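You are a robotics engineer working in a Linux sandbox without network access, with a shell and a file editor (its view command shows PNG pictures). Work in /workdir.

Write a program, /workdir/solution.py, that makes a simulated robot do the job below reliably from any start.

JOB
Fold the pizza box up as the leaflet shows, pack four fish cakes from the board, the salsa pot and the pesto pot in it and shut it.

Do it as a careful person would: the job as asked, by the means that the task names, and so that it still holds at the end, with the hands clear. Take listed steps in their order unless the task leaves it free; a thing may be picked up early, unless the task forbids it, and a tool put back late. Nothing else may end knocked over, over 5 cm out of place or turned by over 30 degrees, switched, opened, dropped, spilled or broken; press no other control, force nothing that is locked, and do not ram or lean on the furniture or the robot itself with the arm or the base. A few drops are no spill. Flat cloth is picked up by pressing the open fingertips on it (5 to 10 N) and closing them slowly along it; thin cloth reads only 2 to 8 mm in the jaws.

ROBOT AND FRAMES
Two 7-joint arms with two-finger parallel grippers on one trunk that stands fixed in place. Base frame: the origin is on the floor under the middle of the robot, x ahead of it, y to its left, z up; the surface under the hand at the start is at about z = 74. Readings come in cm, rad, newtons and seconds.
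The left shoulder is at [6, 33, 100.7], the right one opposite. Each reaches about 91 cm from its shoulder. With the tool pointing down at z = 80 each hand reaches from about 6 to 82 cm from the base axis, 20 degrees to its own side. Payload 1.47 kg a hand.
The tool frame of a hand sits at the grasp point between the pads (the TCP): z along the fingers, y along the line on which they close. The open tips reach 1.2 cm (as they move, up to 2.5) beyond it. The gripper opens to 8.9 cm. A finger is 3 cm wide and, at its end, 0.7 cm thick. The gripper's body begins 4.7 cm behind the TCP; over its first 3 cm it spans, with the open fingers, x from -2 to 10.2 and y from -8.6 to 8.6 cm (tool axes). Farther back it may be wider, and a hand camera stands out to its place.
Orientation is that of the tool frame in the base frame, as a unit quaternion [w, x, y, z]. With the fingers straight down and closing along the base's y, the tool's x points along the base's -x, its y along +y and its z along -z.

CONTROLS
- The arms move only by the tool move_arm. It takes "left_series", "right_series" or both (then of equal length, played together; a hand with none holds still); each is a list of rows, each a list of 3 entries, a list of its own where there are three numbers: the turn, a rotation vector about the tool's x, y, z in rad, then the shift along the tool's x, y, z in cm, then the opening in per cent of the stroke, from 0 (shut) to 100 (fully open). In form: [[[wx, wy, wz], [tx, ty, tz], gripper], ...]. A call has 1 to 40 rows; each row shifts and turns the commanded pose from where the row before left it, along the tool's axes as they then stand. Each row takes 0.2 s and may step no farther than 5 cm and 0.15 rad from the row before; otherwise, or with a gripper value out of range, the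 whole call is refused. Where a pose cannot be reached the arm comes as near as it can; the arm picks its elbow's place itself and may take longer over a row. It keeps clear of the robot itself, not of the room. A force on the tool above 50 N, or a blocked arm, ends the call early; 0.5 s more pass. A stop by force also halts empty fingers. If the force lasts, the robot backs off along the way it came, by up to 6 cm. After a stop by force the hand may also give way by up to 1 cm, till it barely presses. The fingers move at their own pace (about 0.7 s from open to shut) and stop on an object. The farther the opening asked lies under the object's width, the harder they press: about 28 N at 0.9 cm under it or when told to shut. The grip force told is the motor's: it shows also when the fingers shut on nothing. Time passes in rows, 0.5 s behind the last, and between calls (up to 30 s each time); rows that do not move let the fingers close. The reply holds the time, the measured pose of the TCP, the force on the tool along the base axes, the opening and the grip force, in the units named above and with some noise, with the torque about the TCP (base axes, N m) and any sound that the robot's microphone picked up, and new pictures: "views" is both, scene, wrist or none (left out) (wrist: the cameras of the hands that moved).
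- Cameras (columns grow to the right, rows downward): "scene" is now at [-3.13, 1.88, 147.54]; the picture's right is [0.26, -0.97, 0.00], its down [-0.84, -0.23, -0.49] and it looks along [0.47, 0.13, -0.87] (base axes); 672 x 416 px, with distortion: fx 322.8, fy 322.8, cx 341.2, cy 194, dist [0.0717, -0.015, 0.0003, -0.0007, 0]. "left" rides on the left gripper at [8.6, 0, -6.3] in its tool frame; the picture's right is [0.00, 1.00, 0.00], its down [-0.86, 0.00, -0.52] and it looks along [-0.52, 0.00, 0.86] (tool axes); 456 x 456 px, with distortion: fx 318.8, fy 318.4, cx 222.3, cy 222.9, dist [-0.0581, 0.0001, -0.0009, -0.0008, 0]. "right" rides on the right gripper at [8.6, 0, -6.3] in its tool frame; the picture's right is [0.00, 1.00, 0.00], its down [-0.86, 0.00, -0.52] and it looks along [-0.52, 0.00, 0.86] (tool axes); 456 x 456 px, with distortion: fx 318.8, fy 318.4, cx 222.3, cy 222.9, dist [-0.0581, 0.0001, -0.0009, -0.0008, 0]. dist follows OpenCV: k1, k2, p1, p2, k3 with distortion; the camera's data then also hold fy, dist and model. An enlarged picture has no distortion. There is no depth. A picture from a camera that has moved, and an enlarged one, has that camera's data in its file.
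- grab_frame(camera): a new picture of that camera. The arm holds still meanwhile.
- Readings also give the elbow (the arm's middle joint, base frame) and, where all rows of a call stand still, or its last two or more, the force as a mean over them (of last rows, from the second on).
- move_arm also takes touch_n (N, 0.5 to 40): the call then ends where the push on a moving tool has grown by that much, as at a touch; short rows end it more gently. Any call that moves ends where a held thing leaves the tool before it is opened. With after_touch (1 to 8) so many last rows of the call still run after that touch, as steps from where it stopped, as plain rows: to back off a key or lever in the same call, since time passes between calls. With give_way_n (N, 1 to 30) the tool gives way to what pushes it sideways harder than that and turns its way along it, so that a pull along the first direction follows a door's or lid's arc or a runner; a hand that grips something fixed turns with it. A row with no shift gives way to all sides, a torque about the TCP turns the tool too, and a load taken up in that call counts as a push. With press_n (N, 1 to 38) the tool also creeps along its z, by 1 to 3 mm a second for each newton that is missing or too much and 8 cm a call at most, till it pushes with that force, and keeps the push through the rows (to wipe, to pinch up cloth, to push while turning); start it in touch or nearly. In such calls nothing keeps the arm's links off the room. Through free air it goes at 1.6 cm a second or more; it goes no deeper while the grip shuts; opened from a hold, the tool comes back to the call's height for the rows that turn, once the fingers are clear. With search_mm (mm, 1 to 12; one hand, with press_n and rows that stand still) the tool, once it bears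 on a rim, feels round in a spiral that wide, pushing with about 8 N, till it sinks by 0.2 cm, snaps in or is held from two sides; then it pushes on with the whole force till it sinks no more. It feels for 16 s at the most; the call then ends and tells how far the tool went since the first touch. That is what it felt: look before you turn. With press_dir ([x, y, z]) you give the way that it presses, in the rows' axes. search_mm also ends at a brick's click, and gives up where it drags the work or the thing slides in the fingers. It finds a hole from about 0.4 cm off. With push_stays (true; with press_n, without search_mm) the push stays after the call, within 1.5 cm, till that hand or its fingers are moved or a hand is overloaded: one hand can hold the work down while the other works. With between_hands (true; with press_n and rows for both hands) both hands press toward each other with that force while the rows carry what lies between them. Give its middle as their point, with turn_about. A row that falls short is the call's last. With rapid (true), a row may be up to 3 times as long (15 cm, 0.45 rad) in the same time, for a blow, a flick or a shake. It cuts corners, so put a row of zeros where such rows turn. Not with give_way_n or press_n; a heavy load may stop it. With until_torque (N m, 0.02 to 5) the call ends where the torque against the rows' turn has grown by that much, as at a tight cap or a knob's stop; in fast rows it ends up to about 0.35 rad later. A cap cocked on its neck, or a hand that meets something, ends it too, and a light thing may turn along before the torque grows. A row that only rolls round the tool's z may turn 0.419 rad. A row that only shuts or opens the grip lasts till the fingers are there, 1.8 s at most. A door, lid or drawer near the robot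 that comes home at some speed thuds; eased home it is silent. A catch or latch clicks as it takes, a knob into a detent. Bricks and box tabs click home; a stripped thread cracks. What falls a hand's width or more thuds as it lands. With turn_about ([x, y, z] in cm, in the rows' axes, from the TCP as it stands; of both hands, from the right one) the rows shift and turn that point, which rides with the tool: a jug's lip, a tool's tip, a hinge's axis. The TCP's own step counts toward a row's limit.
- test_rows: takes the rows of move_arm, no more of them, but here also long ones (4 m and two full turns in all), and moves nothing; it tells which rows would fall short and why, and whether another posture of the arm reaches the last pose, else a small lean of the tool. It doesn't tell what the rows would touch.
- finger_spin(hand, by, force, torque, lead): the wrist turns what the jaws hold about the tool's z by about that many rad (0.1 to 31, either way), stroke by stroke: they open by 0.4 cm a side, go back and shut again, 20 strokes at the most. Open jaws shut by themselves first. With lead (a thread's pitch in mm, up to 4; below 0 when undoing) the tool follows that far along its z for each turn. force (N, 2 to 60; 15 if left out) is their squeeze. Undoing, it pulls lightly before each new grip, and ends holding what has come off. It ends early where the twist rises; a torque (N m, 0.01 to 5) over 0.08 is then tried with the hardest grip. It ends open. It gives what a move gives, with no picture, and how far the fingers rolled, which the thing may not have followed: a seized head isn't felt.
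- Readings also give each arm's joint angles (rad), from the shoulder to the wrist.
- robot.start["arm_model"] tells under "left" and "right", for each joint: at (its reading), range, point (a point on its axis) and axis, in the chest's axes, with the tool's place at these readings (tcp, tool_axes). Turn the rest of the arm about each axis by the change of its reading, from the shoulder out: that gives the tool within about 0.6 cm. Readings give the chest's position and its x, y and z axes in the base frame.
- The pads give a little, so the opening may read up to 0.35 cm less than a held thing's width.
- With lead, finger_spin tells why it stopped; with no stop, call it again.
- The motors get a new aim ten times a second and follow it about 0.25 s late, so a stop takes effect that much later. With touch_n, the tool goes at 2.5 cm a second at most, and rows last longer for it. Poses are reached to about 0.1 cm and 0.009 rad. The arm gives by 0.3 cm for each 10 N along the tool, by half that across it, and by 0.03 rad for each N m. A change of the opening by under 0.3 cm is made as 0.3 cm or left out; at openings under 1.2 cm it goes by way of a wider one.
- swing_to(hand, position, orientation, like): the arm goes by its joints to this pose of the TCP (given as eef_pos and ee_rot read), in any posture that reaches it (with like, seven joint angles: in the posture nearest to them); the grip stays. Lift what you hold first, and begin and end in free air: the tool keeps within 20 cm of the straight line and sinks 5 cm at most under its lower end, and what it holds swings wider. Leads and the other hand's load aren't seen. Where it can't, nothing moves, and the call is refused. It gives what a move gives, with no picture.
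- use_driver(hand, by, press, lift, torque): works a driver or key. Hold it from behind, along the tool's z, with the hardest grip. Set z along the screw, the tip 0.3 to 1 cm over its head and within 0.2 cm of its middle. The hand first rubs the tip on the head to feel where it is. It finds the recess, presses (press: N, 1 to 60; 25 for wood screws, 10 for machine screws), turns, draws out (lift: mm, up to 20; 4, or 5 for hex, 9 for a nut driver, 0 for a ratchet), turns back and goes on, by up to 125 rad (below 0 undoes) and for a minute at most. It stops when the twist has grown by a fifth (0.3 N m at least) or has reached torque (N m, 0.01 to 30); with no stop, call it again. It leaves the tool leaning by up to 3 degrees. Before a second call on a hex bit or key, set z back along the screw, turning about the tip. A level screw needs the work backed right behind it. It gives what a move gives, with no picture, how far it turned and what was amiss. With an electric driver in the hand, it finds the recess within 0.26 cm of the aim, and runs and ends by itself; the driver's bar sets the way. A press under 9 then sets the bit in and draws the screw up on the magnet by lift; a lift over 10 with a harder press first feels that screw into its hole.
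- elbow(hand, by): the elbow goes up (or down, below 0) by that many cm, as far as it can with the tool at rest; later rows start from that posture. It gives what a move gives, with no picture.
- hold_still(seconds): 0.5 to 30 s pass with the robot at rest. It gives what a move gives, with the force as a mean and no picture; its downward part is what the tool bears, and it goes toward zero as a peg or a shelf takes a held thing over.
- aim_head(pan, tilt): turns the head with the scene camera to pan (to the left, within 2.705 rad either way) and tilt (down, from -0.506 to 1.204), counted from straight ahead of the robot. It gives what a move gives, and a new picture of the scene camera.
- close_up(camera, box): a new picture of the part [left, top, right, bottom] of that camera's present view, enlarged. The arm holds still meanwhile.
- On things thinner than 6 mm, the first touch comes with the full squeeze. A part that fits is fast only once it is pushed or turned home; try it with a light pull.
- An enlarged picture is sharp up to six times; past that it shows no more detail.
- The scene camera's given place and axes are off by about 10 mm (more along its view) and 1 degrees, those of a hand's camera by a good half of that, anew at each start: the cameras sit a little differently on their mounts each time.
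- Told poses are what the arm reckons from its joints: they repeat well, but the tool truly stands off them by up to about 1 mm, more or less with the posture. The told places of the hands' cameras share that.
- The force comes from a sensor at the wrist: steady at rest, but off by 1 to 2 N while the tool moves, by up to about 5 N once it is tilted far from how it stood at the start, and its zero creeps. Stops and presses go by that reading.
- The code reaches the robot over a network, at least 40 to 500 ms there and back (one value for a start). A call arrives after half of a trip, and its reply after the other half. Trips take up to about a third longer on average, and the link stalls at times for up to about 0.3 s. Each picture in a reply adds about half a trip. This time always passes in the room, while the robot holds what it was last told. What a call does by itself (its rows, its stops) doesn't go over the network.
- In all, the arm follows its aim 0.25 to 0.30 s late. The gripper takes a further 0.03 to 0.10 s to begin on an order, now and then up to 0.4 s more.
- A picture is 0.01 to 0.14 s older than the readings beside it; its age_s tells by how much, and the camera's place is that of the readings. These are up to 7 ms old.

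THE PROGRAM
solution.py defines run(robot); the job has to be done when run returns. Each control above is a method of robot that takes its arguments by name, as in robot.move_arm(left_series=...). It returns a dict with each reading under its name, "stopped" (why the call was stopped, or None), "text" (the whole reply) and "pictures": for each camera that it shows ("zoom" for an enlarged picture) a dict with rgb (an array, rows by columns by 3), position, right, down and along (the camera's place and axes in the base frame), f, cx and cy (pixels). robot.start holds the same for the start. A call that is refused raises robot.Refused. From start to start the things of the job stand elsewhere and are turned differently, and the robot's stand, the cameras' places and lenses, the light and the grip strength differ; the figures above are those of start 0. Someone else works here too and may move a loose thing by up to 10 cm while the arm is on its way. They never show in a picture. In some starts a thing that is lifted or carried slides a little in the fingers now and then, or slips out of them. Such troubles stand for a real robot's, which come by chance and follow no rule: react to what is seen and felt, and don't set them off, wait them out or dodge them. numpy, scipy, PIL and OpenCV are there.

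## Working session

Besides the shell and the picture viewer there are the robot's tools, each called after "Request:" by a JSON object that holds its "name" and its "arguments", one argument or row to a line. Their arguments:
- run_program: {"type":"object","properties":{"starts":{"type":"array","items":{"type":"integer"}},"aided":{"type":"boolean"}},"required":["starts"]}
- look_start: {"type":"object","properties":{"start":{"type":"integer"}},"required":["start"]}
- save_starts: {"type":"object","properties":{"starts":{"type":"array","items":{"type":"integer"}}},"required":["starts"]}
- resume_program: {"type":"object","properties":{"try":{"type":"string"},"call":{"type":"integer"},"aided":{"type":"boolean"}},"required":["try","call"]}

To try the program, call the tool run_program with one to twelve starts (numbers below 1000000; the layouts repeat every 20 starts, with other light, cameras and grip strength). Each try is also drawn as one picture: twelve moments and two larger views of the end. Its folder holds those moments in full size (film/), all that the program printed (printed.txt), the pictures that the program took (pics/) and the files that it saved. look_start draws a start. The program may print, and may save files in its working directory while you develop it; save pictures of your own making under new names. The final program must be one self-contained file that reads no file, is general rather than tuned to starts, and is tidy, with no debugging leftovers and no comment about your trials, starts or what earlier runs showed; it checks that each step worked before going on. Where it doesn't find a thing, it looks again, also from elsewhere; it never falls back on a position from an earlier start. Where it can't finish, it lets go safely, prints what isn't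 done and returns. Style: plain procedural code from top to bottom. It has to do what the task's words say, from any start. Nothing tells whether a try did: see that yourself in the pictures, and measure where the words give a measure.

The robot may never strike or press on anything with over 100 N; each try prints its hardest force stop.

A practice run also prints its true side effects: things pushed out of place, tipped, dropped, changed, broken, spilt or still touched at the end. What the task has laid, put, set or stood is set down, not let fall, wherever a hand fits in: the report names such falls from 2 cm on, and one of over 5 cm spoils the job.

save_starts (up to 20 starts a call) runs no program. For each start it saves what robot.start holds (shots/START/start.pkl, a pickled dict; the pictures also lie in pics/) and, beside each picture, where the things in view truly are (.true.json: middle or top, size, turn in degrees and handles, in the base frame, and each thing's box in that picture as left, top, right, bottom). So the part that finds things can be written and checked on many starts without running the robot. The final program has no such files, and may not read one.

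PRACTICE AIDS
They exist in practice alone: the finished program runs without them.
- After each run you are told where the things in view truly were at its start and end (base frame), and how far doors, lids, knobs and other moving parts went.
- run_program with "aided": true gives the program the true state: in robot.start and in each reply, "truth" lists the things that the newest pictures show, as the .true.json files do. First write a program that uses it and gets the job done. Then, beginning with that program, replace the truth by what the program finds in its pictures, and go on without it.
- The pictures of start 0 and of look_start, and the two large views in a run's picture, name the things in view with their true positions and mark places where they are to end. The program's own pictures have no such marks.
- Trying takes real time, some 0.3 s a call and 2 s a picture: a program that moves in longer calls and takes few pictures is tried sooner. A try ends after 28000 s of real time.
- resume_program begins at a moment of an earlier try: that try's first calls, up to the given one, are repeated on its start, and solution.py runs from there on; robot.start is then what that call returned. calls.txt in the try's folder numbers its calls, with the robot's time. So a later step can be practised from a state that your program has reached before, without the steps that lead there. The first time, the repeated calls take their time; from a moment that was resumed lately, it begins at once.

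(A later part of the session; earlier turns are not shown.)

```bash
cd /workdir && ls && wc -l src/*.py
```

```text
__pycache__
b.sh
base.py
build.py
col.py
e1.py
kin.py
lib.py
mont.py
off.py
old
ov.py
pics
reach.py
runs
shots
solution.py
src
start0
t1.py
vt.py
vt2.py
vt3.py
x.py
  261 src/core.py
  127 src/dev.py
  293 src/fold.py
  117 src/lid.py
   31 src/main.py
   81 src/pack.py
  315 src/vision.py
 1225 total
```

```bash
cd /workdir && cat src/core.py src/main.py src/dev.py build.py
```

```text
import re

import cv2
import numpy as np
from scipy.optimize import least_squares
from scipy.spatial.transform import Rotation

HANDS = ('left', 'right')
STROKE = 8.89                       # the jaws' full opening
FINGER = 3.2                        # a finger's width
SHOULDER = {'left': (6.0, 33.0), 'right': (6.0, -33.0)}
CHEST = 100.7                       # the shoulders' height
GIVE = np.array([0.05, 0.05, 0.035])   # cm by which an arm yields to each newton
OWN = {'left': 1, 'right': -1}      # the side (in y) on which each arm stands

# The box frame has its origin on the table under the middle of the box's floor,
# Y toward the front wall (the robot's left) and X toward the far side wall.
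HALF = 9.65                         # middle of the floor to the creases round it
WALL = 4.85                         # height of a wall
CARD = 0.3
BOARD = 1.2                         # the board's thickness
CAKE = 'fish cake'
CONTENTS = [CAKE] * 4 + ['salsa pot', 'pesto pot']

now = {}                            # the robot, its last reply, the commanded poses, the box frame


class Trouble(Exception):
    """A step did not work, and trying again has not helped."""


# ---------------------------------------------------------------- frames and poses

def vec(*values):
    return np.array(values, float)


def turn(axis, degrees):
    return Rotation.from_euler(axis, degrees, degrees=True).as_matrix()


def cos(degrees):
    return np.cos(np.radians(degrees))


def sin(degrees):
    return np.sin(np.radians(degrees))


def wrap(degrees, period=360):
    return (degrees + period / 2) % period - period / 2


def set_box(x, y, yaw):
    now['box'] = vec(x, y, yaw)


def to_world(points, box=None):
    x, y, yaw = now['box'] if box is None else box
    return np.asarray(points, float) @ turn('z', yaw).T + vec(x, y, now['table'])


def to_box(points, box=None):
    x, y, yaw = now['box'] if box is None else box
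    return (np.asarray(points, float) - vec(x, y, now['table'])) @ turn('z', yaw)


def tool(camera, lean_x=0, lean_y=0):
    """Fingers down, the hand camera toward the bearing `camera`, the wrist leaning toward +X and +Y."""
    return turn('y', lean_x) @ turn('x', -lean_y) @ turn('z', camera) @ np.diag([1.0, -1.0, -1.0])


def facing(hand, lean_x=0, lean=0):
    """Jaws across the box, the camera toward the lid, the wrist leaning toward the arm's own side."""
    return tool(-90, lean_x, lean * OWN[hand])


def tip_depth(width):
    """How far the fingertips stand beyond the TCP at this opening."""
    return 1.2 + 5.5 * (np.sqrt(1 - (width / 11 - 0.16) ** 2) - 0.7615)


def tip_offset(axes, width, finger):
    """Tool coordinates of the lowest point of the pad that lies toward `finger` (None: between the pads)."""
    side = 0 if finger is None else np.sign(axes[:, 1] @ np.asarray(finger, float))
    return vec(0, side * width / 2, tip_depth(width))


def at(point, axes, width=0.0, finger=None, rear=0, box=None):
    """The waypoint that puts the end of a pad at `point`; all given in the box frame.

    With `rear` the wrist leans back from the camera by that angle, and a corner of the pad takes its end's place."""
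    offset = tip_offset(axes, width, finger)
    axes = turn('z', (now['box'] if box is None else box)[2]) @ axes
    leant = axes @ turn('y', rear)
    return to_world(point, box) - FINGER / 2 * sin(rear) * axes[:, 2] - leant @ offset, leant, width


def least_rear(hand, *waypoints, least=0):
    """The least `rear` that brings these waypoints well within the arm's reach."""
    def stretch(position, axes):
        arm = vec(*SHOULDER[hand], CHEST) - position + 24.7 * axes[:, 2]
        return np.hypot(np.linalg.norm(np.cross(arm, axes[:, 2])) - 7.6, arm @ axes[:, 2])

    for rear in range(least, 45, 3):
        if all(stretch(position, axes @ turn('y', rear)) < 62.5 for position, axes, _ in waypoints):
            return rear
    return 45


def other(hand):
    return 'left' if hand == 'right' else 'right'


def measured(hand):
    w, x, y, z = now['reply'][hand + '_ee_rot']
    return np.array(now['reply'][hand + '_eef_pos'], float), Rotation.from_quat([x, y, z, w]).as_matrix()


def opening(hand):
    return now['reply'][hand + '_grip_width']


def tip(hand):
    """The point between the ends of the pads, in the box frame."""
    position, axes = measured(hand)
    return to_box(position + axes[:, 2] * tip_depth(min(opening(hand), STROKE)))


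def beyond(hand, waypoint):
    """How far a hand stands from a waypoint, along the box's axes."""
    return to_box(measured(hand)[0]) - to_box(waypoint[0])


def force(hand):
    """The force on a hand, along the box's axes."""
    reply = now['reply']
    return turn('z', -now['box'][2]) @ np.array(reply.get(hand + '_mean force', reply[hand + '_contact_force']))


def shifted(hand, by, width=None):
    """The commanded pose of a hand, shifted along the box's axes."""
    position, axes, held = now[hand]
    return position + turn('z', now['box'][2]) @ np.asarray(by, float), axes, held if width is None else width


# ---------------------------------------------------------------- moving the arms

def call(control, **arguments):
    reply = getattr(now['robot'], control)(**arguments)
    if 'left_eef_pos' in reply:
        now['reply'] = reply
    now['clicks'] += sum(line.count('click') for line in reply['text'].splitlines() if line.startswith('heard'))
    return reply


def take_measured(hand):
    now[hand] = (*measured(hand), now[hand][2])


def stations(start, waypoints, step, swing):
    """The poses, one for each row, that lead from `start` through the waypoints."""
    poses = []
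    for (position, axes, width), (new_position, new_axes, new_width) in zip([start] + waypoints, waypoints):
        rotation = Rotation.from_matrix(axes.T @ new_axes).as_rotvec()
        shift = new_position - position
        count = int(np.ceil(max(1, np.linalg.norm(shift) / step, np.linalg.norm(rotation) / swing) - 1e-6))
        poses += [(position + shift * t, axes @ Rotation.from_rotvec(rotation * t).as_matrix(),
                   width + (new_width - width) * t) for t in np.arange(1, count + 1) / count]
    return poses


def rows_of(start, poses):
    return [[Rotation.from_matrix(axes.T @ new_axes).as_rotvec().tolist(),
             (axes.T @ (new_position - position)).tolist(), float(np.clip(width / STROKE * 100, 0, 100))]
            for (position, axes, _), (new_position, new_axes, width) in zip([start] + poses, poses)]


def move(ways, step=4.0, swing=0.14, settle=0, carrying=False, **options):
    """Takes each hand in `ways` through its waypoints. False if a touch, or the loss of a load, ended the way."""
    while ways:
        poses = {hand: stations(now[hand], way, step, swing) for hand, way in ways.items()}
        count = max(len(series) for series in poses.values()) + settle
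        poses = {hand: series + series[-1:] * (count - len(series)) for hand, series in poses.items()}
        done, settle = min(count, 40), 0
        reply = call('move_arm', **{hand + '_series': rows_of(now[hand], series[:done])
                                    for hand, series in poses.items()}, **options)
        for hand, series in poses.items():
            now[hand] = series[done - 1]
        if reply['stopped'] or 'short by' in reply['text']:
            still = {hand: now[hand] for hand in HANDS if hand not in ways}
            for hand in HANDS if reply['stopped'] else ways:
                take_measured(hand)
            why = reply['stopped'] or 'a pose is out of reach'
            slipped = 'left the tool' in why
            if not slipped and not (reply['stopped'] and 'touch_n' in options):
                raise Trouble(why)
            # A stop also takes the push out of a hand that stood still.
            move({hand: [pose] for hand, pose in still.items() if np.linalg.norm(pose[0] - now[hand][0]) > 0.3}, step=0.5, settle=1)
            if carrying or not slipped:
                return False
            done = min(int(re.search(r'row (\d+)', why).group(1)) if 'row' in why else done, count - 1)
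        ways = {hand: series[done:] for hand, series in poses.items() if done < count}
    return True


def bear(wanted, within=2.5, tries=5):
    """Shifts hands that touch something until the force on each is as wanted (None: any, along that axis)."""
    gain, before = dict.fromkeys(wanted, 1.0), {}
    for attempt in range(tries + 1):
        excess = {hand: np.nan_to_num(force(hand) - np.array(newtons, float)) for hand, newtons in wanted.items()}
        if all(np.linalg.norm(newtons) < within for newtons in excess.values()):
            return True
        for hand, last in before.items():
            if np.linalg.norm(last) > within:
                gain[hand] = np.clip(gain[hand] / max(1 - excess[hand] @ last / (last @ last), 0.3), 0.7, 1.8)
        if attempt < tries:
            move({hand: [shifted(hand, newtons * GIVE * gain[hand])] for hand, newtons in excess.items()},
                 step=0.5, settle=2)
        before = excess
    return False


def travel(goals, **options):
    """Takes the hands straight to their goals together, each wrist rolling the way that its joint allows."""
    def bearing(vector):
        return np.degrees(np.arctan2(vector[1], vector[0]))

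    def lean_and_roll(axes):
        axis = np.cross((0, 0, -1), axes[:, 2])
        lean = axis / max(np.linalg.norm(axis), 1e-9) * np.arccos(np.clip(-axes[2, 2], -1, 1))
        return lean, bearing(Rotation.from_rotvec(-lean).apply(axes[:, 0]))

    plans, count = {}, 1
    for hand, (position, axes, width) in goals.items():
        (lean, roll), (new_lean, new_roll) = lean_and_roll(now[hand][1]), lean_and_roll(axes)
        swept = wrap(bearing(position[:2] - SHOULDER[hand]) - bearing(now[hand][0][:2] - SHOULDER[hand]))
        joint = OWN[hand] * np.degrees(now['reply'][hand + '_joint angles'][6])
        by = wrap(joint + new_roll - roll - swept) - joint + swept
        plans[hand] = lean, new_lean, roll, by
        turned = np.radians(abs(by)) + np.linalg.norm(new_lean - lean)
        count = max(count, int(turned / 0.145) + 1, int(np.linalg.norm(position - now[hand][0]) / 4.5) + 1)
    ways = {hand: [(now[hand][0] + (goals[hand][0] - now[hand][0]) * t,
                    Rotation.from_rotvec(lean + (new_lean - lean) * t).as_matrix() @ tool(roll + by * t),
                    goals[hand][2]) for t in np.arange(1, count + 1) / count]
            for hand, (lean, new_lean, roll, by) in plans.items()}
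    return move(ways, step=4.9, swing=0.149, **options)


def rise(height, *hands):
    """Takes the hands straight up until their fingertips are at least `height` over the table."""
    ways = {hand: [shifted(hand, (0, 0, height - tip(hand)[2]))] for hand in hands if tip(hand)[2] < height - 0.5}
    move(ways, step=4.9)


def begin(robot):
    now.update(robot=robot, reply=robot.start, table=74.0, box=vec(0, 0, 0), folds={}, clicks=0, white={},
               mounts={camera: np.zeros(6) for camera in HANDS + ('scene',)})
    for hand in HANDS:
        now[hand] = (*measured(hand), min(opening(hand), STROKE))



# ---------------------------------------------------------------- the job

STEPS = [('lay the blank out', lay_out), ('fold the side walls up', fold_sides), ('fold the front ears in', fold_front_ears),
         ('fold the front wall up', fold_front_wall), ('roll the inner wall into its slots', roll_inner_wall),
         ('fold the back ears in', fold_back_ears), ('fold the back wall up', fold_back_wall),
         ('fold the wings and the flap in', fold_wings_and_flap), ('pack the box', pack), ('shut the box', shut_lid)]


def let_go():
    """Opens whatever grips and takes both hands up and apart, clear of the work."""
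    try:
        for hand in HANDS:
            take_measured(hand)
        move({hand: [(*now[hand][:2], min(opening(hand) + 1.2, STROKE))] * 3 for hand in HANDS})
        move({hand: [shifted(hand, (0, 0, 6)), shifted(hand, (0, 10 * OWN[hand], 16))] for hand in HANDS}, step=2)
    except (Trouble, now['robot'].Refused) as trouble:
        print(f'The hands could not be raised: {trouble}')


def run(robot):
    begin(robot)
    for number, (_, step) in enumerate(STEPS):
        try:
            step()
        except (Trouble, robot.Refused) as trouble:
            let_go()
            print(f'Stopped: {trouble}. Not done:', '; '.join(words for words, _ in STEPS[number:]))
            return
    print('The box is folded, packed and shut.')


# ---------------------------------------------------------------- DEV
import sys as _sys, pickle as _pickle, base64 as _b64, traceback as _tb
LOG = open('log.txt', 'w'); BRIEF = open('brief.txt', 'w')
DEV = {'n': 0, 'T': {}, 'A': {}, 'truth': []}
def fm(v, d=1): return '[' + ' '.join('%.*f' % (d, x) for x in np.ravel(v)) + ']'
def say(*a, loud=False):
    print(*a, file=BRIEF, flush=True)
    if loud: print(*a)
def note(r):
    for t in r.get('truth') or []:
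        DEV['T'][t['name'].replace('pizza box ', '')] = t
        if 'now' in t: DEV['A'][''.join(w[0] for w in t['name'].split()[2:])] = t['now']
    if r.get('truth'): DEV['truth'] = r['truth']
def angles(every=False):
    A = DEV['A']; old = DEV.setdefault('shown', {})
    out = ' '.join('%s=%.0f' % (k, v) for k, v in sorted(A.items()) if abs(v - (0 if every else old.get(k, 0))) > 1.5)
    old.update({k: v for k, v in A.items() if abs(v - old.get(k, 0)) > 1.5})
    return out
def box_error():
    t = DEV['T'].get('pizza box')
    if not t: return ''
    return 'box%s' % fm([*to_box(t['centre'])[:2], wrap(t['yaw'] - 180 - now['box'][2])], 2) + (' tilt%.0f' % t['tilt'] if t.get('tilt', 0) > 1 else '')
def where():
    f = _sys._getframe(1); names = []
    while f:
        n = f.f_code.co_name
        if n not in ('call', 'move', 'where', 'run', '<lambda>', 'wrapped', 'follow', 'dev_look', 'dev_move', 'dev_call', 'travel') and f.f_code.co_filename == _FILE: names.append('%s:%d' % (n, f.f_lineno))
        f = f.f_back
    return '<'.join(names[:2])
_FILE = _sys._getframe().f_code.co_filename
_call = call
def dev_call(control, **k):
    r = _call(control, **k); DEV['n'] += 1; note(r)
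    print('#', DEV['n'], control, {a: b for a, b in k.items() if 'series' not in a}, {a: len(b) for a, b in k.items() if 'series' in a}, file=LOG); print(r['text'], file=LOG, flush=True)
    if 'left_eef_pos' in r:
        hs = [h for h in HANDS if h + '_series' in k] or HANDS
        say(DEV['n'], 't%.0f' % r['time'], where(), *['%s%s F%s w%.1f g%.1f' % (h[0].upper(), fm(tip(h)), fm(force(h)), opening(h), r[h + '_finger_force']) for h in hs], angles())
    for l in r['text'].split('\n'):
        if 'short by' in l or 'heard' in l or ('stopped' in l and 'touch_n' not in k): say('  !', DEV['n'], where(), l[:150], loud='click' not in l)
    return r
call = dev_call
_fit = fit_box
def fit_box(views, folds, box, loose=(), cameras=()):
    f = _fit(views, folds, box, loose, cameras); DEV['fit'] = f
    DEV['pics'] = DEV.get('pics', 0) + 1
    try:
        ims = []
        for v in views:
            im = np.clip(v['rgb'] * 200 * (1 - 0.3 * v['hidden'][..., None]), 0, 255).astype(np.uint8).copy()
            m = f[2][v['camera']]; smp, n, sc, e = match_outline(v, f[1], f[0], m, 0.3)
            if len(smp):
                px = project(v, to_world(sample_points(np.concatenate(slabs(f[1])), smp), f[0]), m)[0]
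                for p, q, k in zip(px, e, sc): cv2.circle(im, (int(p[0] + .5), int(p[1] + .5)), 1, (0, 255, 0) if np.linalg.norm(p - q) / k < 0.22 else (255, 0, 0), -1)
            ims.append(cv2.resize(im, (int(im.shape[1] * 416 / im.shape[0]), 416)))
        cv2.imwrite('fit%04d.jpg' % DEV['n'], np.concatenate(ims, 1)[..., ::-1])
    except Exception as e: say('draw', e)
    keep = now['box']; now['box'] = f[0]
    say('   fit', DEV['n'], where(), fm(f[0]), 'share %.2f/%d' % (share(f[3]), sum(map(len, f[3].values()))), box_error(), ' '.join('%s=%.0f(%d/%d)' % (''.join(w[0] for w in n.split()), f[1][n], f[3][n].sum(), len(f[3][n])) for n in loose))
    now['box'] = keep
    return f
_items = find_items
def find_items(view, middle, reach):
    it = _items(view, middle, reach)
    def err(k, p):
        c = [p - t['centre'][:2] for t in DEV['truth'] if t['name'] == k]
        return fm(min(c, key=np.linalg.norm), 2) if c else ''
    say('   items', DEV['n'], *['%s%s a%.1f e%s' % (k[0], fm(to_box((*p, 0))[:2]), a, err(k, p)) for k, p, a in it])
    return it
def hand_boxes(w):
    d = tip_depth(w); k = 5.3 + 3.3 * w / 8.89; B = []
    for s in (1, -1):
        for (y0, y1, z0, z1) in ((w / 2, w / 2 + .6, d - .9, d), (w / 2, w / 2 + 1.33, d - 4.05, d - .9), (w / 2, (w / 2 + 1.33 + k) / 2, d - 5.2, d - 3.6), (w / 4, k, -7.0, d - 5.2)):
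            B.append(((-1.6, min(s * y0, s * y1), z0), (1.6, max(s * y0, s * y1), z1)))
    B += [((-2.2, -5.2, -7.7), (2.2, 5.2, -4.9)), ((-3.7, -5.2, -15), (3.7, 5.2, -7.7)), ((-6, -1.5, -12.5), (-3.3, 1.5, -8)), ((3, -.7, -10), (8, .7, -7)), ((7, -1.7, -9.5), (10.4, 1.7, -5)), ((-4.5, -4.5, -27), (4.5, 4.5, -15))]
    return np.array(B)
_G = np.array([(a, b, c) for a in np.linspace(0, 1, 4) for b in np.linspace(0, 1, 4) for c in np.linspace(0, 1, 4) if {a, b, c} & {0, 1}])
def hand_points(wp):
    B = hand_boxes(wp[2]); return (B[:, None, 0] + _G[None] * (B[:, None, 1] - B[:, None, 0])).reshape(-1, 3) @ wp[1].T + wp[0]
def sdist(P, wp):
    B = hand_boxes(wp[2]); q = ((P - wp[0]) @ wp[1])[:, None]
    e = np.maximum(B[None, :, 0] - q, q - B[None, :, 1]); return np.linalg.norm(np.maximum(e, 0), axis=2) + np.minimum(e.max(2), 0)
def clear(a, b):
    if np.linalg.norm(a[0] - b[0]) > 30: return 20
    return min(sdist(hand_points(a), b).min(), sdist(hand_points(b), a).min())
_move = move
def dev_move(ways, **k):
    if ways:
        n = max(len(w) for w in ways.values()); worst = 99
        for i in sorted(set(list(range(0, n, max(1, n // 5))) + [n - 1])):
            worst = min(worst, clear(*[ways[h][min(i, len(ways[h]) - 1)] if h in ways else now[h] for h in HANDS]))
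        if worst < 0.8: say('  ! hands %.1f apart in call %d' % (worst, DEV['n'] + 1), where())
    return _move(ways, **k)
move = dev_move
def shot(point, size=16):
    enlarged(to_world([point]), size)
def wrap_step(number, step):
    def wrapped():
        state = {k: v for k, v in now.items() if k not in ('robot', 'reply')}
        if 'scene' in state: state['scene'] = {k: v for k, v in state['scene'].items() if np.size(v) < 50}
        _pickle.dump((DEV['n'], state, DEV['A']), open('state%d.pkl' % number, 'wb'))
        say('== step', number, step.__name__, 'call', DEV['n'])
        try: step()
        except Exception:
            say('FAILED at', DEV['n'], step.__name__, box_error(), angles(True), loud=True); say(_tb.format_exc()[-700:])
            if 'scene' in now: shot((0, -8, 3), 22)
            raise
        say('== done', number, 't%.0f' % now['reply']['time'], fm(now['box']), box_error(), angles(True))
        if number == STOP: raise SystemExit
    return wrapped
RESUME, FIRST, STOP, AT = None, 0, 99, None
#SETTINGS
STEPS = [(w, wrap_step(i, s)) for i, (w, s) in enumerate(STEPS)][FIRST:]
_begin = begin
def begin(robot):
    _begin(robot); note(robot.start)
    if RESUME:
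        DEV['n'], state, A = _pickle.loads(_b64.b64decode(RESUME)); now.update(state); DEV['A'] = dict(A, **DEV['A'])
        if AT:
            DEV['n'] = AT
            for h in HANDS: now[h] = (*measured(h), min(opening(h), STROKE))
_run = run
def run(robot):
    try: _run(robot)
    except SystemExit: pass
    print('t%.0f' % now['reply']['time'], DEV['n'], angles(True))
"""build.py [final] | [stop=N] [from=RUN:STEP] [extra=file]"""
import sys,glob,base64,pickle,py_compile
a=dict(x.split('=') if '=' in x else (x,1) for x in sys.argv[1:])
s=''.join(open('src/%s.py'%n).read() for n in 'core vision fold pack lid main'.split())
if 'final' not in a:
    st=''
    if 'from' in a:
        r,k=a['from'].split(':'); d=sorted(glob.glob('runs/%s*'%r))[-1]; b=open('%s/state%s.pkl'%(d,k),'rb').read()
        st+='RESUME, FIRST = %r, %s\n'%(base64.b64encode(b).decode(),k); print('resume',d,'call',pickle.loads(b)[0])
    if 'at' in a: st+='AT = %s\n'%a['at']
    if 'stop' in a: st+='STOP = %s\n'%a['stop']
    if 'extra' in a: st+=open(a['extra']).read()
    s+=open('src/dev.py').read().replace('#SETTINGS',st)
open('solution.py','w').write(s); py_compile.compile('solution.py',doraise=True)
```

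```bash
cd /workdir && cat src/fold.py
```

```text
# ---------------------------------------------------------------- laying the blank out

def gap_to(polygon, points):
    """The least distance of the points from a polygon; below 0 where one lies inside."""
    contour = np.asarray(polygon, np.float32)
    return min(-cv2.pointPolygonTest(contour, (float(point[0]), float(point[1])), True) for point in points)


def clear_of_board(box, corners, gap):
    """The place `box`, shifted to the right until the area round these corners keeps `gap` from the board."""
    box = vec(*box)
    hull = cv2.convexHull(np.asarray(corners, np.float32)[:, :2].copy())[:, 0]
    hull = np.column_stack([hull, np.zeros(len(hull))])
    while min(gap_to(now['board'], to_world(hull, box)), gap_to(to_world(hull, box)[:, :2], now['board'])) < gap:
        box[1] -= 0.5
    return box


def blank_place():
    """Square to the robot, near the table's edge, with room for a finger between the blank and the board."""
    corners = np.concatenate(slabs({}) + [vec((-2, 22.5, 0), (2, 22.5, 0))])
    return clear_of_board((max(now['edge'] + 17.5, 36), -14, 0), corners, 1.8)


def look_round(view):
    """Notes the board and the table's edge where the view shows them. True if both are known."""
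    for name, found in (('board', find_board(view)), ('edge', find_table_edge(view))):
        if found is not None:
            now[name] = found
    return 'board' in now and 'edge' in now


def survey():
    """With the hands out of the way, finds the blank, the board and the table's edge."""
    travel({hand: (vec(36, 49 * OWN[hand] - 3, now['table'] + 26), tool(-90), STROKE) for hand in HANDS})
    for pan, tilt in ((0.0, 1.0), (0.25, 0.9), (-0.25, 1.1)):
        view = now['scene'] = view_of(call('aim_head', pan=pan, tilt=tilt)['pictures']['scene'], 'scene')
        box, _, mounts, hits = fit_box([view], {}, rough_box(view, {}, vec(45, -15, 0), 35, 90), cameras=['scene'])
        if share(hits) > 0.7:
            now.update(box=box, mounts=mounts)
            if look_round(view):
                return
    raise Trouble('the blank, the board or the edge of the table was not found')


def press_down(spots, newtons, beside=None):
    """Presses shut fingers on the card at each hand's (x, y, axes), with a look at the box before and after.

    `beside` is a point and axes at which the other hand waits. Returns a function that gives a hand's pose."""
    def pose(hand, height, box=None):
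        x, y, axes = spots[hand]
        touch = CARD + FINGER / 2 * abs(axes[2, 0]) + 0.6 * abs(axes[2, 1])
        return at((x, y, touch + height), axes, rear=rears.get(hand, 0), box=box)

    def in_place():
        look()
        return all(np.linalg.norm(beyond(hand, pose(hand, 0))[:2]) < 1.5 for hand in spots)

    for attempt in range(5):
        rears = {}
        rears = {hand: least_rear(hand, pose(hand, 0), pose(hand, 8)) for hand in spots}
        goals = {hand: pose(hand, 8) for hand in spots}
        for hand in set(HANDS) - set(spots) if beside else ():
            goals[hand] = at(*beside, rear=least_rear(hand, at(*beside)))
        travel(goals)
        if not in_place():
            continue
        heights = (4.5, 1.5, 0.6, 0.1, -0.3, -0.15 - 0.02 * newtons)
        move({hand: [pose(hand, height) for height in heights] for hand in spots}, settle=2)
        if bear({hand: (0, 0, newtons) for hand in spots}, within=5) and in_place():
            return pose
        rise(9, *spots)
    raise Trouble('the card could not be held down')


def drag_blank():
    """Slides the flat blank to its place under the fingertips of both hands."""
    pose = press_down({'left': (0, 10, facing('left', 0, 18)), 'right': (2, -28, facing('right', 0, 18))}, 15)
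    depth = {hand: now[hand][0][2] - pose(hand, 0)[0][2] for hand in HANDS}
    start, goal, corners = now['box'], blank_place(), np.concatenate(slabs({}))
    away = start - 1.5 * np.append(turn('z', start[2])[:2, 1], 0)
    count = int(max(np.linalg.norm((goal - away)[:2]) / 1.2, abs(goal[2] - away[2]) / 3)) + 2
    places = [start] + [clear_of_board(box, corners, 0.8) for box in np.linspace(away, goal, count)]
    move({hand: [pose(hand, depth[hand], box) for box in places] for hand in HANDS}, step=1.6, settle=2)
    set_box(*goal)
    rise(9, *HANDS)


def calibrate():
    """Learns how the three cameras sit on their mounts, from views of the flat blank."""
    for attempt in range(3):
        hover = (0, 12, 22), facing('left')
        travel({'left': at(*hover, STROKE, rear=least_rear('left', at(*hover), least=21)),
                'right': at((0, -28, 24), facing('right'), STROKE)}, settle=2)
        look()
        views = [snap('left'), snap('right')]
        for point, camera in (((0, 7, 24), -90), ((2, -10, 24), 0), ((0, 0, 24), 90)):
            travel({'left': at((0, 38, 24), facing('left', 0, 18), STROKE), 'right': at(point, tool(camera), STROKE)}, settle=2)
            views.append(snap('right'))
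        travel({'right': at((0, -34, 22), facing('right', 0, 18), STROKE)}, settle=2)
        views.append(enlarged(to_world(np.concatenate(slabs({}))), 4))
        box, _, mounts, hits = fit_box(views, {}, now['box'], cameras=list(now['mounts']))
        if share(hits) > 0.8:
            now.update(box=box, mounts=mounts)
            return look_round(snap('scene'))
    raise Trouble('the views of the blank do not agree')


def lay_out():
    survey()
    drag_blank()
    calibrate()
    for attempt in range(3):
        x, y, yaw = now['box'] - blank_place()
        if -0.8 < x < 2 and -2 < y < 1 and abs(yaw) < 3:
            return
        drag_blank()
        look()
    raise Trouble('the blank would not slide into place')


# ---------------------------------------------------------------- folding the tray

def hold(hand, x, y, lean_x, lean=18, beside=None):
    """Holds the card down with shut fingers until that hand is moved again."""
    press_down({hand: (x, y, facing(hand, lean_x, lean))}, 31, beside)


def fold_panel(hand, name, wide, along, over):
    """Lifts a flat panel by its edge, folds it to `over` degrees and lets the crease set. The other hand holds."""
    out = vec(*PANELS[name][2], 0)
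    hinge, jaws, rear = vec(*PANELS[name][1], 0) @ out, min(wide + 2.3, STROKE), 0

    def pose(reach, z, tilt=4.5, width=jaws):
        axes = facing(hand, out[0] * tilt) if out[0] else tool(0, 0, out[1] * tilt)
        return at(out * (hinge + reach) + along * np.abs(out[[1, 0, 2]]) + vec(0, 0, z), axes, width, out, rear)

    def arc(angle, radius, width=jaws):
        return pose(radius * cos(angle) + 0.15 * sin(angle), radius * sin(angle) - 0.15 * min(cos(angle), 0), 11, width)

    def loaded(newton_cm):
        return force(hand) @ out > newton_cm / wide

    rear = least_rear(hand, pose(wide + 1, 8), pose(wide, 0), arc(over, wide, 2.5))
    travel({hand: pose(wide + 1, 8)})
    stroke = 1.85
    for push in range(14, 21):
        # One pad, just clear of the table, presses on the card's edge and takes it up by friction.
        move({hand: [pose(wide + 1, z) for z in (4, 2, 0.7, 0.2, -0.1)]}, settle=2)
        bear({hand: (None, None, 4.5)}, within=1.8)
        move({hand: [shifted(hand, -out * x) for x in (0.5, 0.9, 1.2, stroke)]}, settle=2)
        if force(hand) @ out < 3.5:
            move({hand: [pose(wide + 1, 1.5)]})
            stroke += 0.25
            continue
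        bear({hand: [push * x if x else None for x in out[:2]] + [2], other(hand): (None, None, 33)}, within=3)
        hinge += beyond(hand, pose(wide, 0)) @ out
        reach = wide - beyond(hand, now[hand]) @ out
        move({hand: [pose(reach * cos(a) + 0.15 * sin(a), np.interp(a, (12, 36), (reach, wide - 0.4)) * sin(a))
                     for a in (12 / wide, 28 / wide, 12, 17, 23, 29, 36, 43)]}, settle=2)
        cracked = loaded(16)
        move({hand: [pose(0.87 * wide + 0.8, 0.5 * wide + 0.4), pose(wide + 1, 1.5)]})
        if cracked:
            # The edge now stays a little off the table, and the fingertip gets under it.
            move({hand: [pose(wide + x, z, 11) for x, z in ((1, 1), (1, 0.25), (1, 0.2), (0.3, 0.2), (-0.1, 0.2), (-0.3, 0.25))]
                  + [arc(a, wide * r) for a, r in ((11, 0.9), (19, 0.87), (28, 0.83), (38, 0.79))]}, settle=2)
            if loaded(4):
                break
            move({hand: [arc(38, wide + 1)]})
    else:
        raise Trouble(f'the {name} would not come up')
    way = ((49, 0.76, 5.5), (61, 0.74, 5), (75, 0.72, 4), (90, 0.72, 3))
    move({hand: [arc(a, wide * r, width) for a, r, width in way if a <= over]}, settle=2)
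    if not loaded(6):
        raise Trouble(f'the {name} slid off the finger')
    if over > 90:
        way, held = [arc(a, wide * 0.76 - 0.1, 2.5) for a in np.linspace(90, over, 7)[1:]], tip(other(hand))
        move({hand: way}, settle=2)
        for _ in range(2):
            move({hand: [shifted(hand, tip(other(hand)) - held - beyond(hand, way[-1]))]}, step=0.5, settle=6)
    call('hold_still', seconds=4)
    back = [(130, 3), (110, 4), (90, 5), (60, jaws), (40, jaws), (25, jaws)]
    move({hand: [arc(a, wide * 0.78, width) for a, width in back if over / 3 < a < over] + [pose(wide + 1, 4), pose(wide + 1, 8)]})
    now['folds'][name] = 0.59 * over if over > 90 else 0.35 * over


def fold_ear(hand, side, end, seconds=0, lean_x=0):
    """Sweeps an ear (end +1: front, -1: back) inward with one finger, while the other comes to back its side wall."""
    rear = 0

    def outer(x, z=0.7):
        return at((side * x, end * 13, z), facing(hand, side * 10), 5.5, (side, 0, 0), rear)

    def pose(x, y, width, z=2.0):
        return at((side * x, end * y, z), facing(hand, lean_x), width, (-side, 0, 0), rear)

    rear = least_rear(hand, outer(13, 8), outer(13), pose(12, 13, 0), pose(7.2, 7.2, 5))
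    travel({hand: outer(13, 8)})
    move({hand: [outer(13, 1.5), outer(12.5), outer(11)]}, settle=1)
    # The first push is made at the ear's foot: higher up, it would lean the wall in and jam the ear on the card below.
    for attempt in range(3):
        if move({hand: [outer(7)]}, step=0.5, touch_n=7):
            break
        move({hand: [outer(11), outer(15), outer(18 + attempt, 2), outer(11)]}, step=1.5, settle=1)
    else:
        raise Trouble(f'the {ear(side, end)} is jammed')
    move({hand: [outer(9), outer(9, 6.5), pose(12, 13, 0, 6.5)]})
    sweep = ((12, 13, 0), (10, 13, 1), (7.6, 12.3, 4), (7.2, 10.8, 5), (7.2, 8.5, 5), (7.6, 7.2, 4.4))
    move({hand: [pose(*point) for point in sweep]}, step=1.6)
    move({hand: [pose(9.8 - width, 7.2, width) for width in (2.6, 2.2)]}, settle=3)
    if seconds:
        call('hold_still', seconds=seconds)
    move({hand: [pose(9.8 - width, 7.2, width) for width in (2.8, 3.6, 4.4, 5.2, 6, 6.8, 6.8)] + [pose(3, 7.2, 6.8, 9)]})
    now['folds'][ear(side, end)] = 83


def fold_sides():
    for side, hand in ((1, 'right'), (-1, 'left')):
        along = 1.5 * OWN[hand]
        hold(other(hand), -4 * side, -along, -12 * side, beside=((12.5 * side, along, 9), facing(hand)))
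        fold_panel(hand, SIDES[side] + ' side', WALL, along, 146)
        now['folds'].update({ear(side, end): -14 for end in (1, -1)})
        rise(9, other(hand))


def fold_front_ears():
    hold('right', 0, -5.5, 0, beside=((-14, 14, 10), facing('left')))
    fold_ear('left', -1, 1)
    fold_ear('left', 1, 1)


def fold_front_wall():
    rise(9, 'right')
    hold('right', 0, -2, 0, 24, beside=((0, 18, 10), tool(0)))
    fold_panel('left', 'front wall', 9.95, 0, 66)


def roll_inner_wall():
    """One finger backs the front wall while the other rolls the inner wall over it; a press sets the tabs."""
    rear = 0

    def pose(y, z, lean=0, width=0):
        return at((0, HALF + y, z), tool(0, 0, lean), width, (0, -1, 0), rear)

    def follow(points, **options):
        move({'left': [pose(*point) for point in points]}, **options)

    look()
    rear, clicks = least_rear('left', pose(-2.4, 1, 0, 2.6), pose(-1.8, 7, 0, 3)), now['clicks']
    follow([(13, 12, 10), (11.5, 3.6, 10)])
    follow([(9.5, 3.8, 10), (7.5, 5.1, 15), (5, 6.6, 25, 1), (2.8, 7.4, 35, 3), (0.8, 7.7, 42, 4.5), (-0.6, 7.6, 48, 5)],
           step=1.5, settle=2)
    follow([(-1.7, 7.2, 50, 5), (-2.75, 6.4, 48, 4.4), (-3.2, 5.7, 46, 4.9), (-3.55, 5, 42, 5.05)], step=0.5, settle=2)
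    follow([(-3.7, 3.8, 28, 4.4), (-3.5, 2.6, 14, 3.8), (-3, 1.7, 3, 3.2), (-2.7, 0.9, 0, 2.9)], step=0.5, settle=2)
    for attempt in range(4):
        # The jaws rise as they shut, so that the tabs slide over the floor.
        follow([(-2.1, 1.1, 0, 2.3), (-1.7, 1.3, 0, 1.9), (-1.3, 1.5, 0, 1.5), (-0.9, 1.6, 0, 1.1), (-0.35, 1.7)],
               step=0.25, settle=3)
        if opening('left') < 1.15:
            break
        follow([(-1.5, 1.7, 0, 2.1), (-2, 1.4, 0, 2.4), (-2.2, 0.9, 0, 2.5)], step=0.4, settle=1)
    follow([(-1.8, 1.6, 0, 3)] * 3)
    follow([(-1.8, 7, 0, 3), (-0.4, 7), (-0.4, 6)])
    follow([(-0.4, 4.5)], step=0.4, settle=3)
    follow([(-0.4, 8)])
    if now['clicks'] < clicks + 2:
        raise Trouble('the tabs did not click into their slots')
    now['folds'].update(dict.fromkeys(LOCKED, 90))


def fold_back_ears():
    """The left hand takes the tray by its front wall, slides it nearer and holds it while the right hand folds."""
    rear = 0

    def pose(z, width, box=None):
        return at((0, HALF - 0.35, z), tool(0), width, rear=rear, box=box)

    look()
    corners = vec((10.5, 10.5), (-10.5, 10.5), (-14, -37), (14, -37), (-3, 15), (3, 15))
    goal = clear_of_board((max(now['edge'] + 16, 37), -6, 0), corners, 1)
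    rear = least_rear('left', pose(2.2, 0), pose(9, 4))
    travel({'left': pose(9, 4)})
    move({'left': [pose(2.2, 4), pose(2.2, 0.9)]})
    move({'left': [(*now['left'][:2], 0)]}, settle=2)
    if opening('left') < 0.4:
        raise Trouble('the front wall is not between the fingers')
    rise(9, 'right')
    move({'left': [(*pose(2.2, 0.9, goal)[:2], 0)]}, step=1.5, swing=0.05, settle=2)
    set_box(*goal)
    look()
    fold_ear('right', 1, -1, 3)
    fold_ear('right', -1, -1, 3, 12)
```

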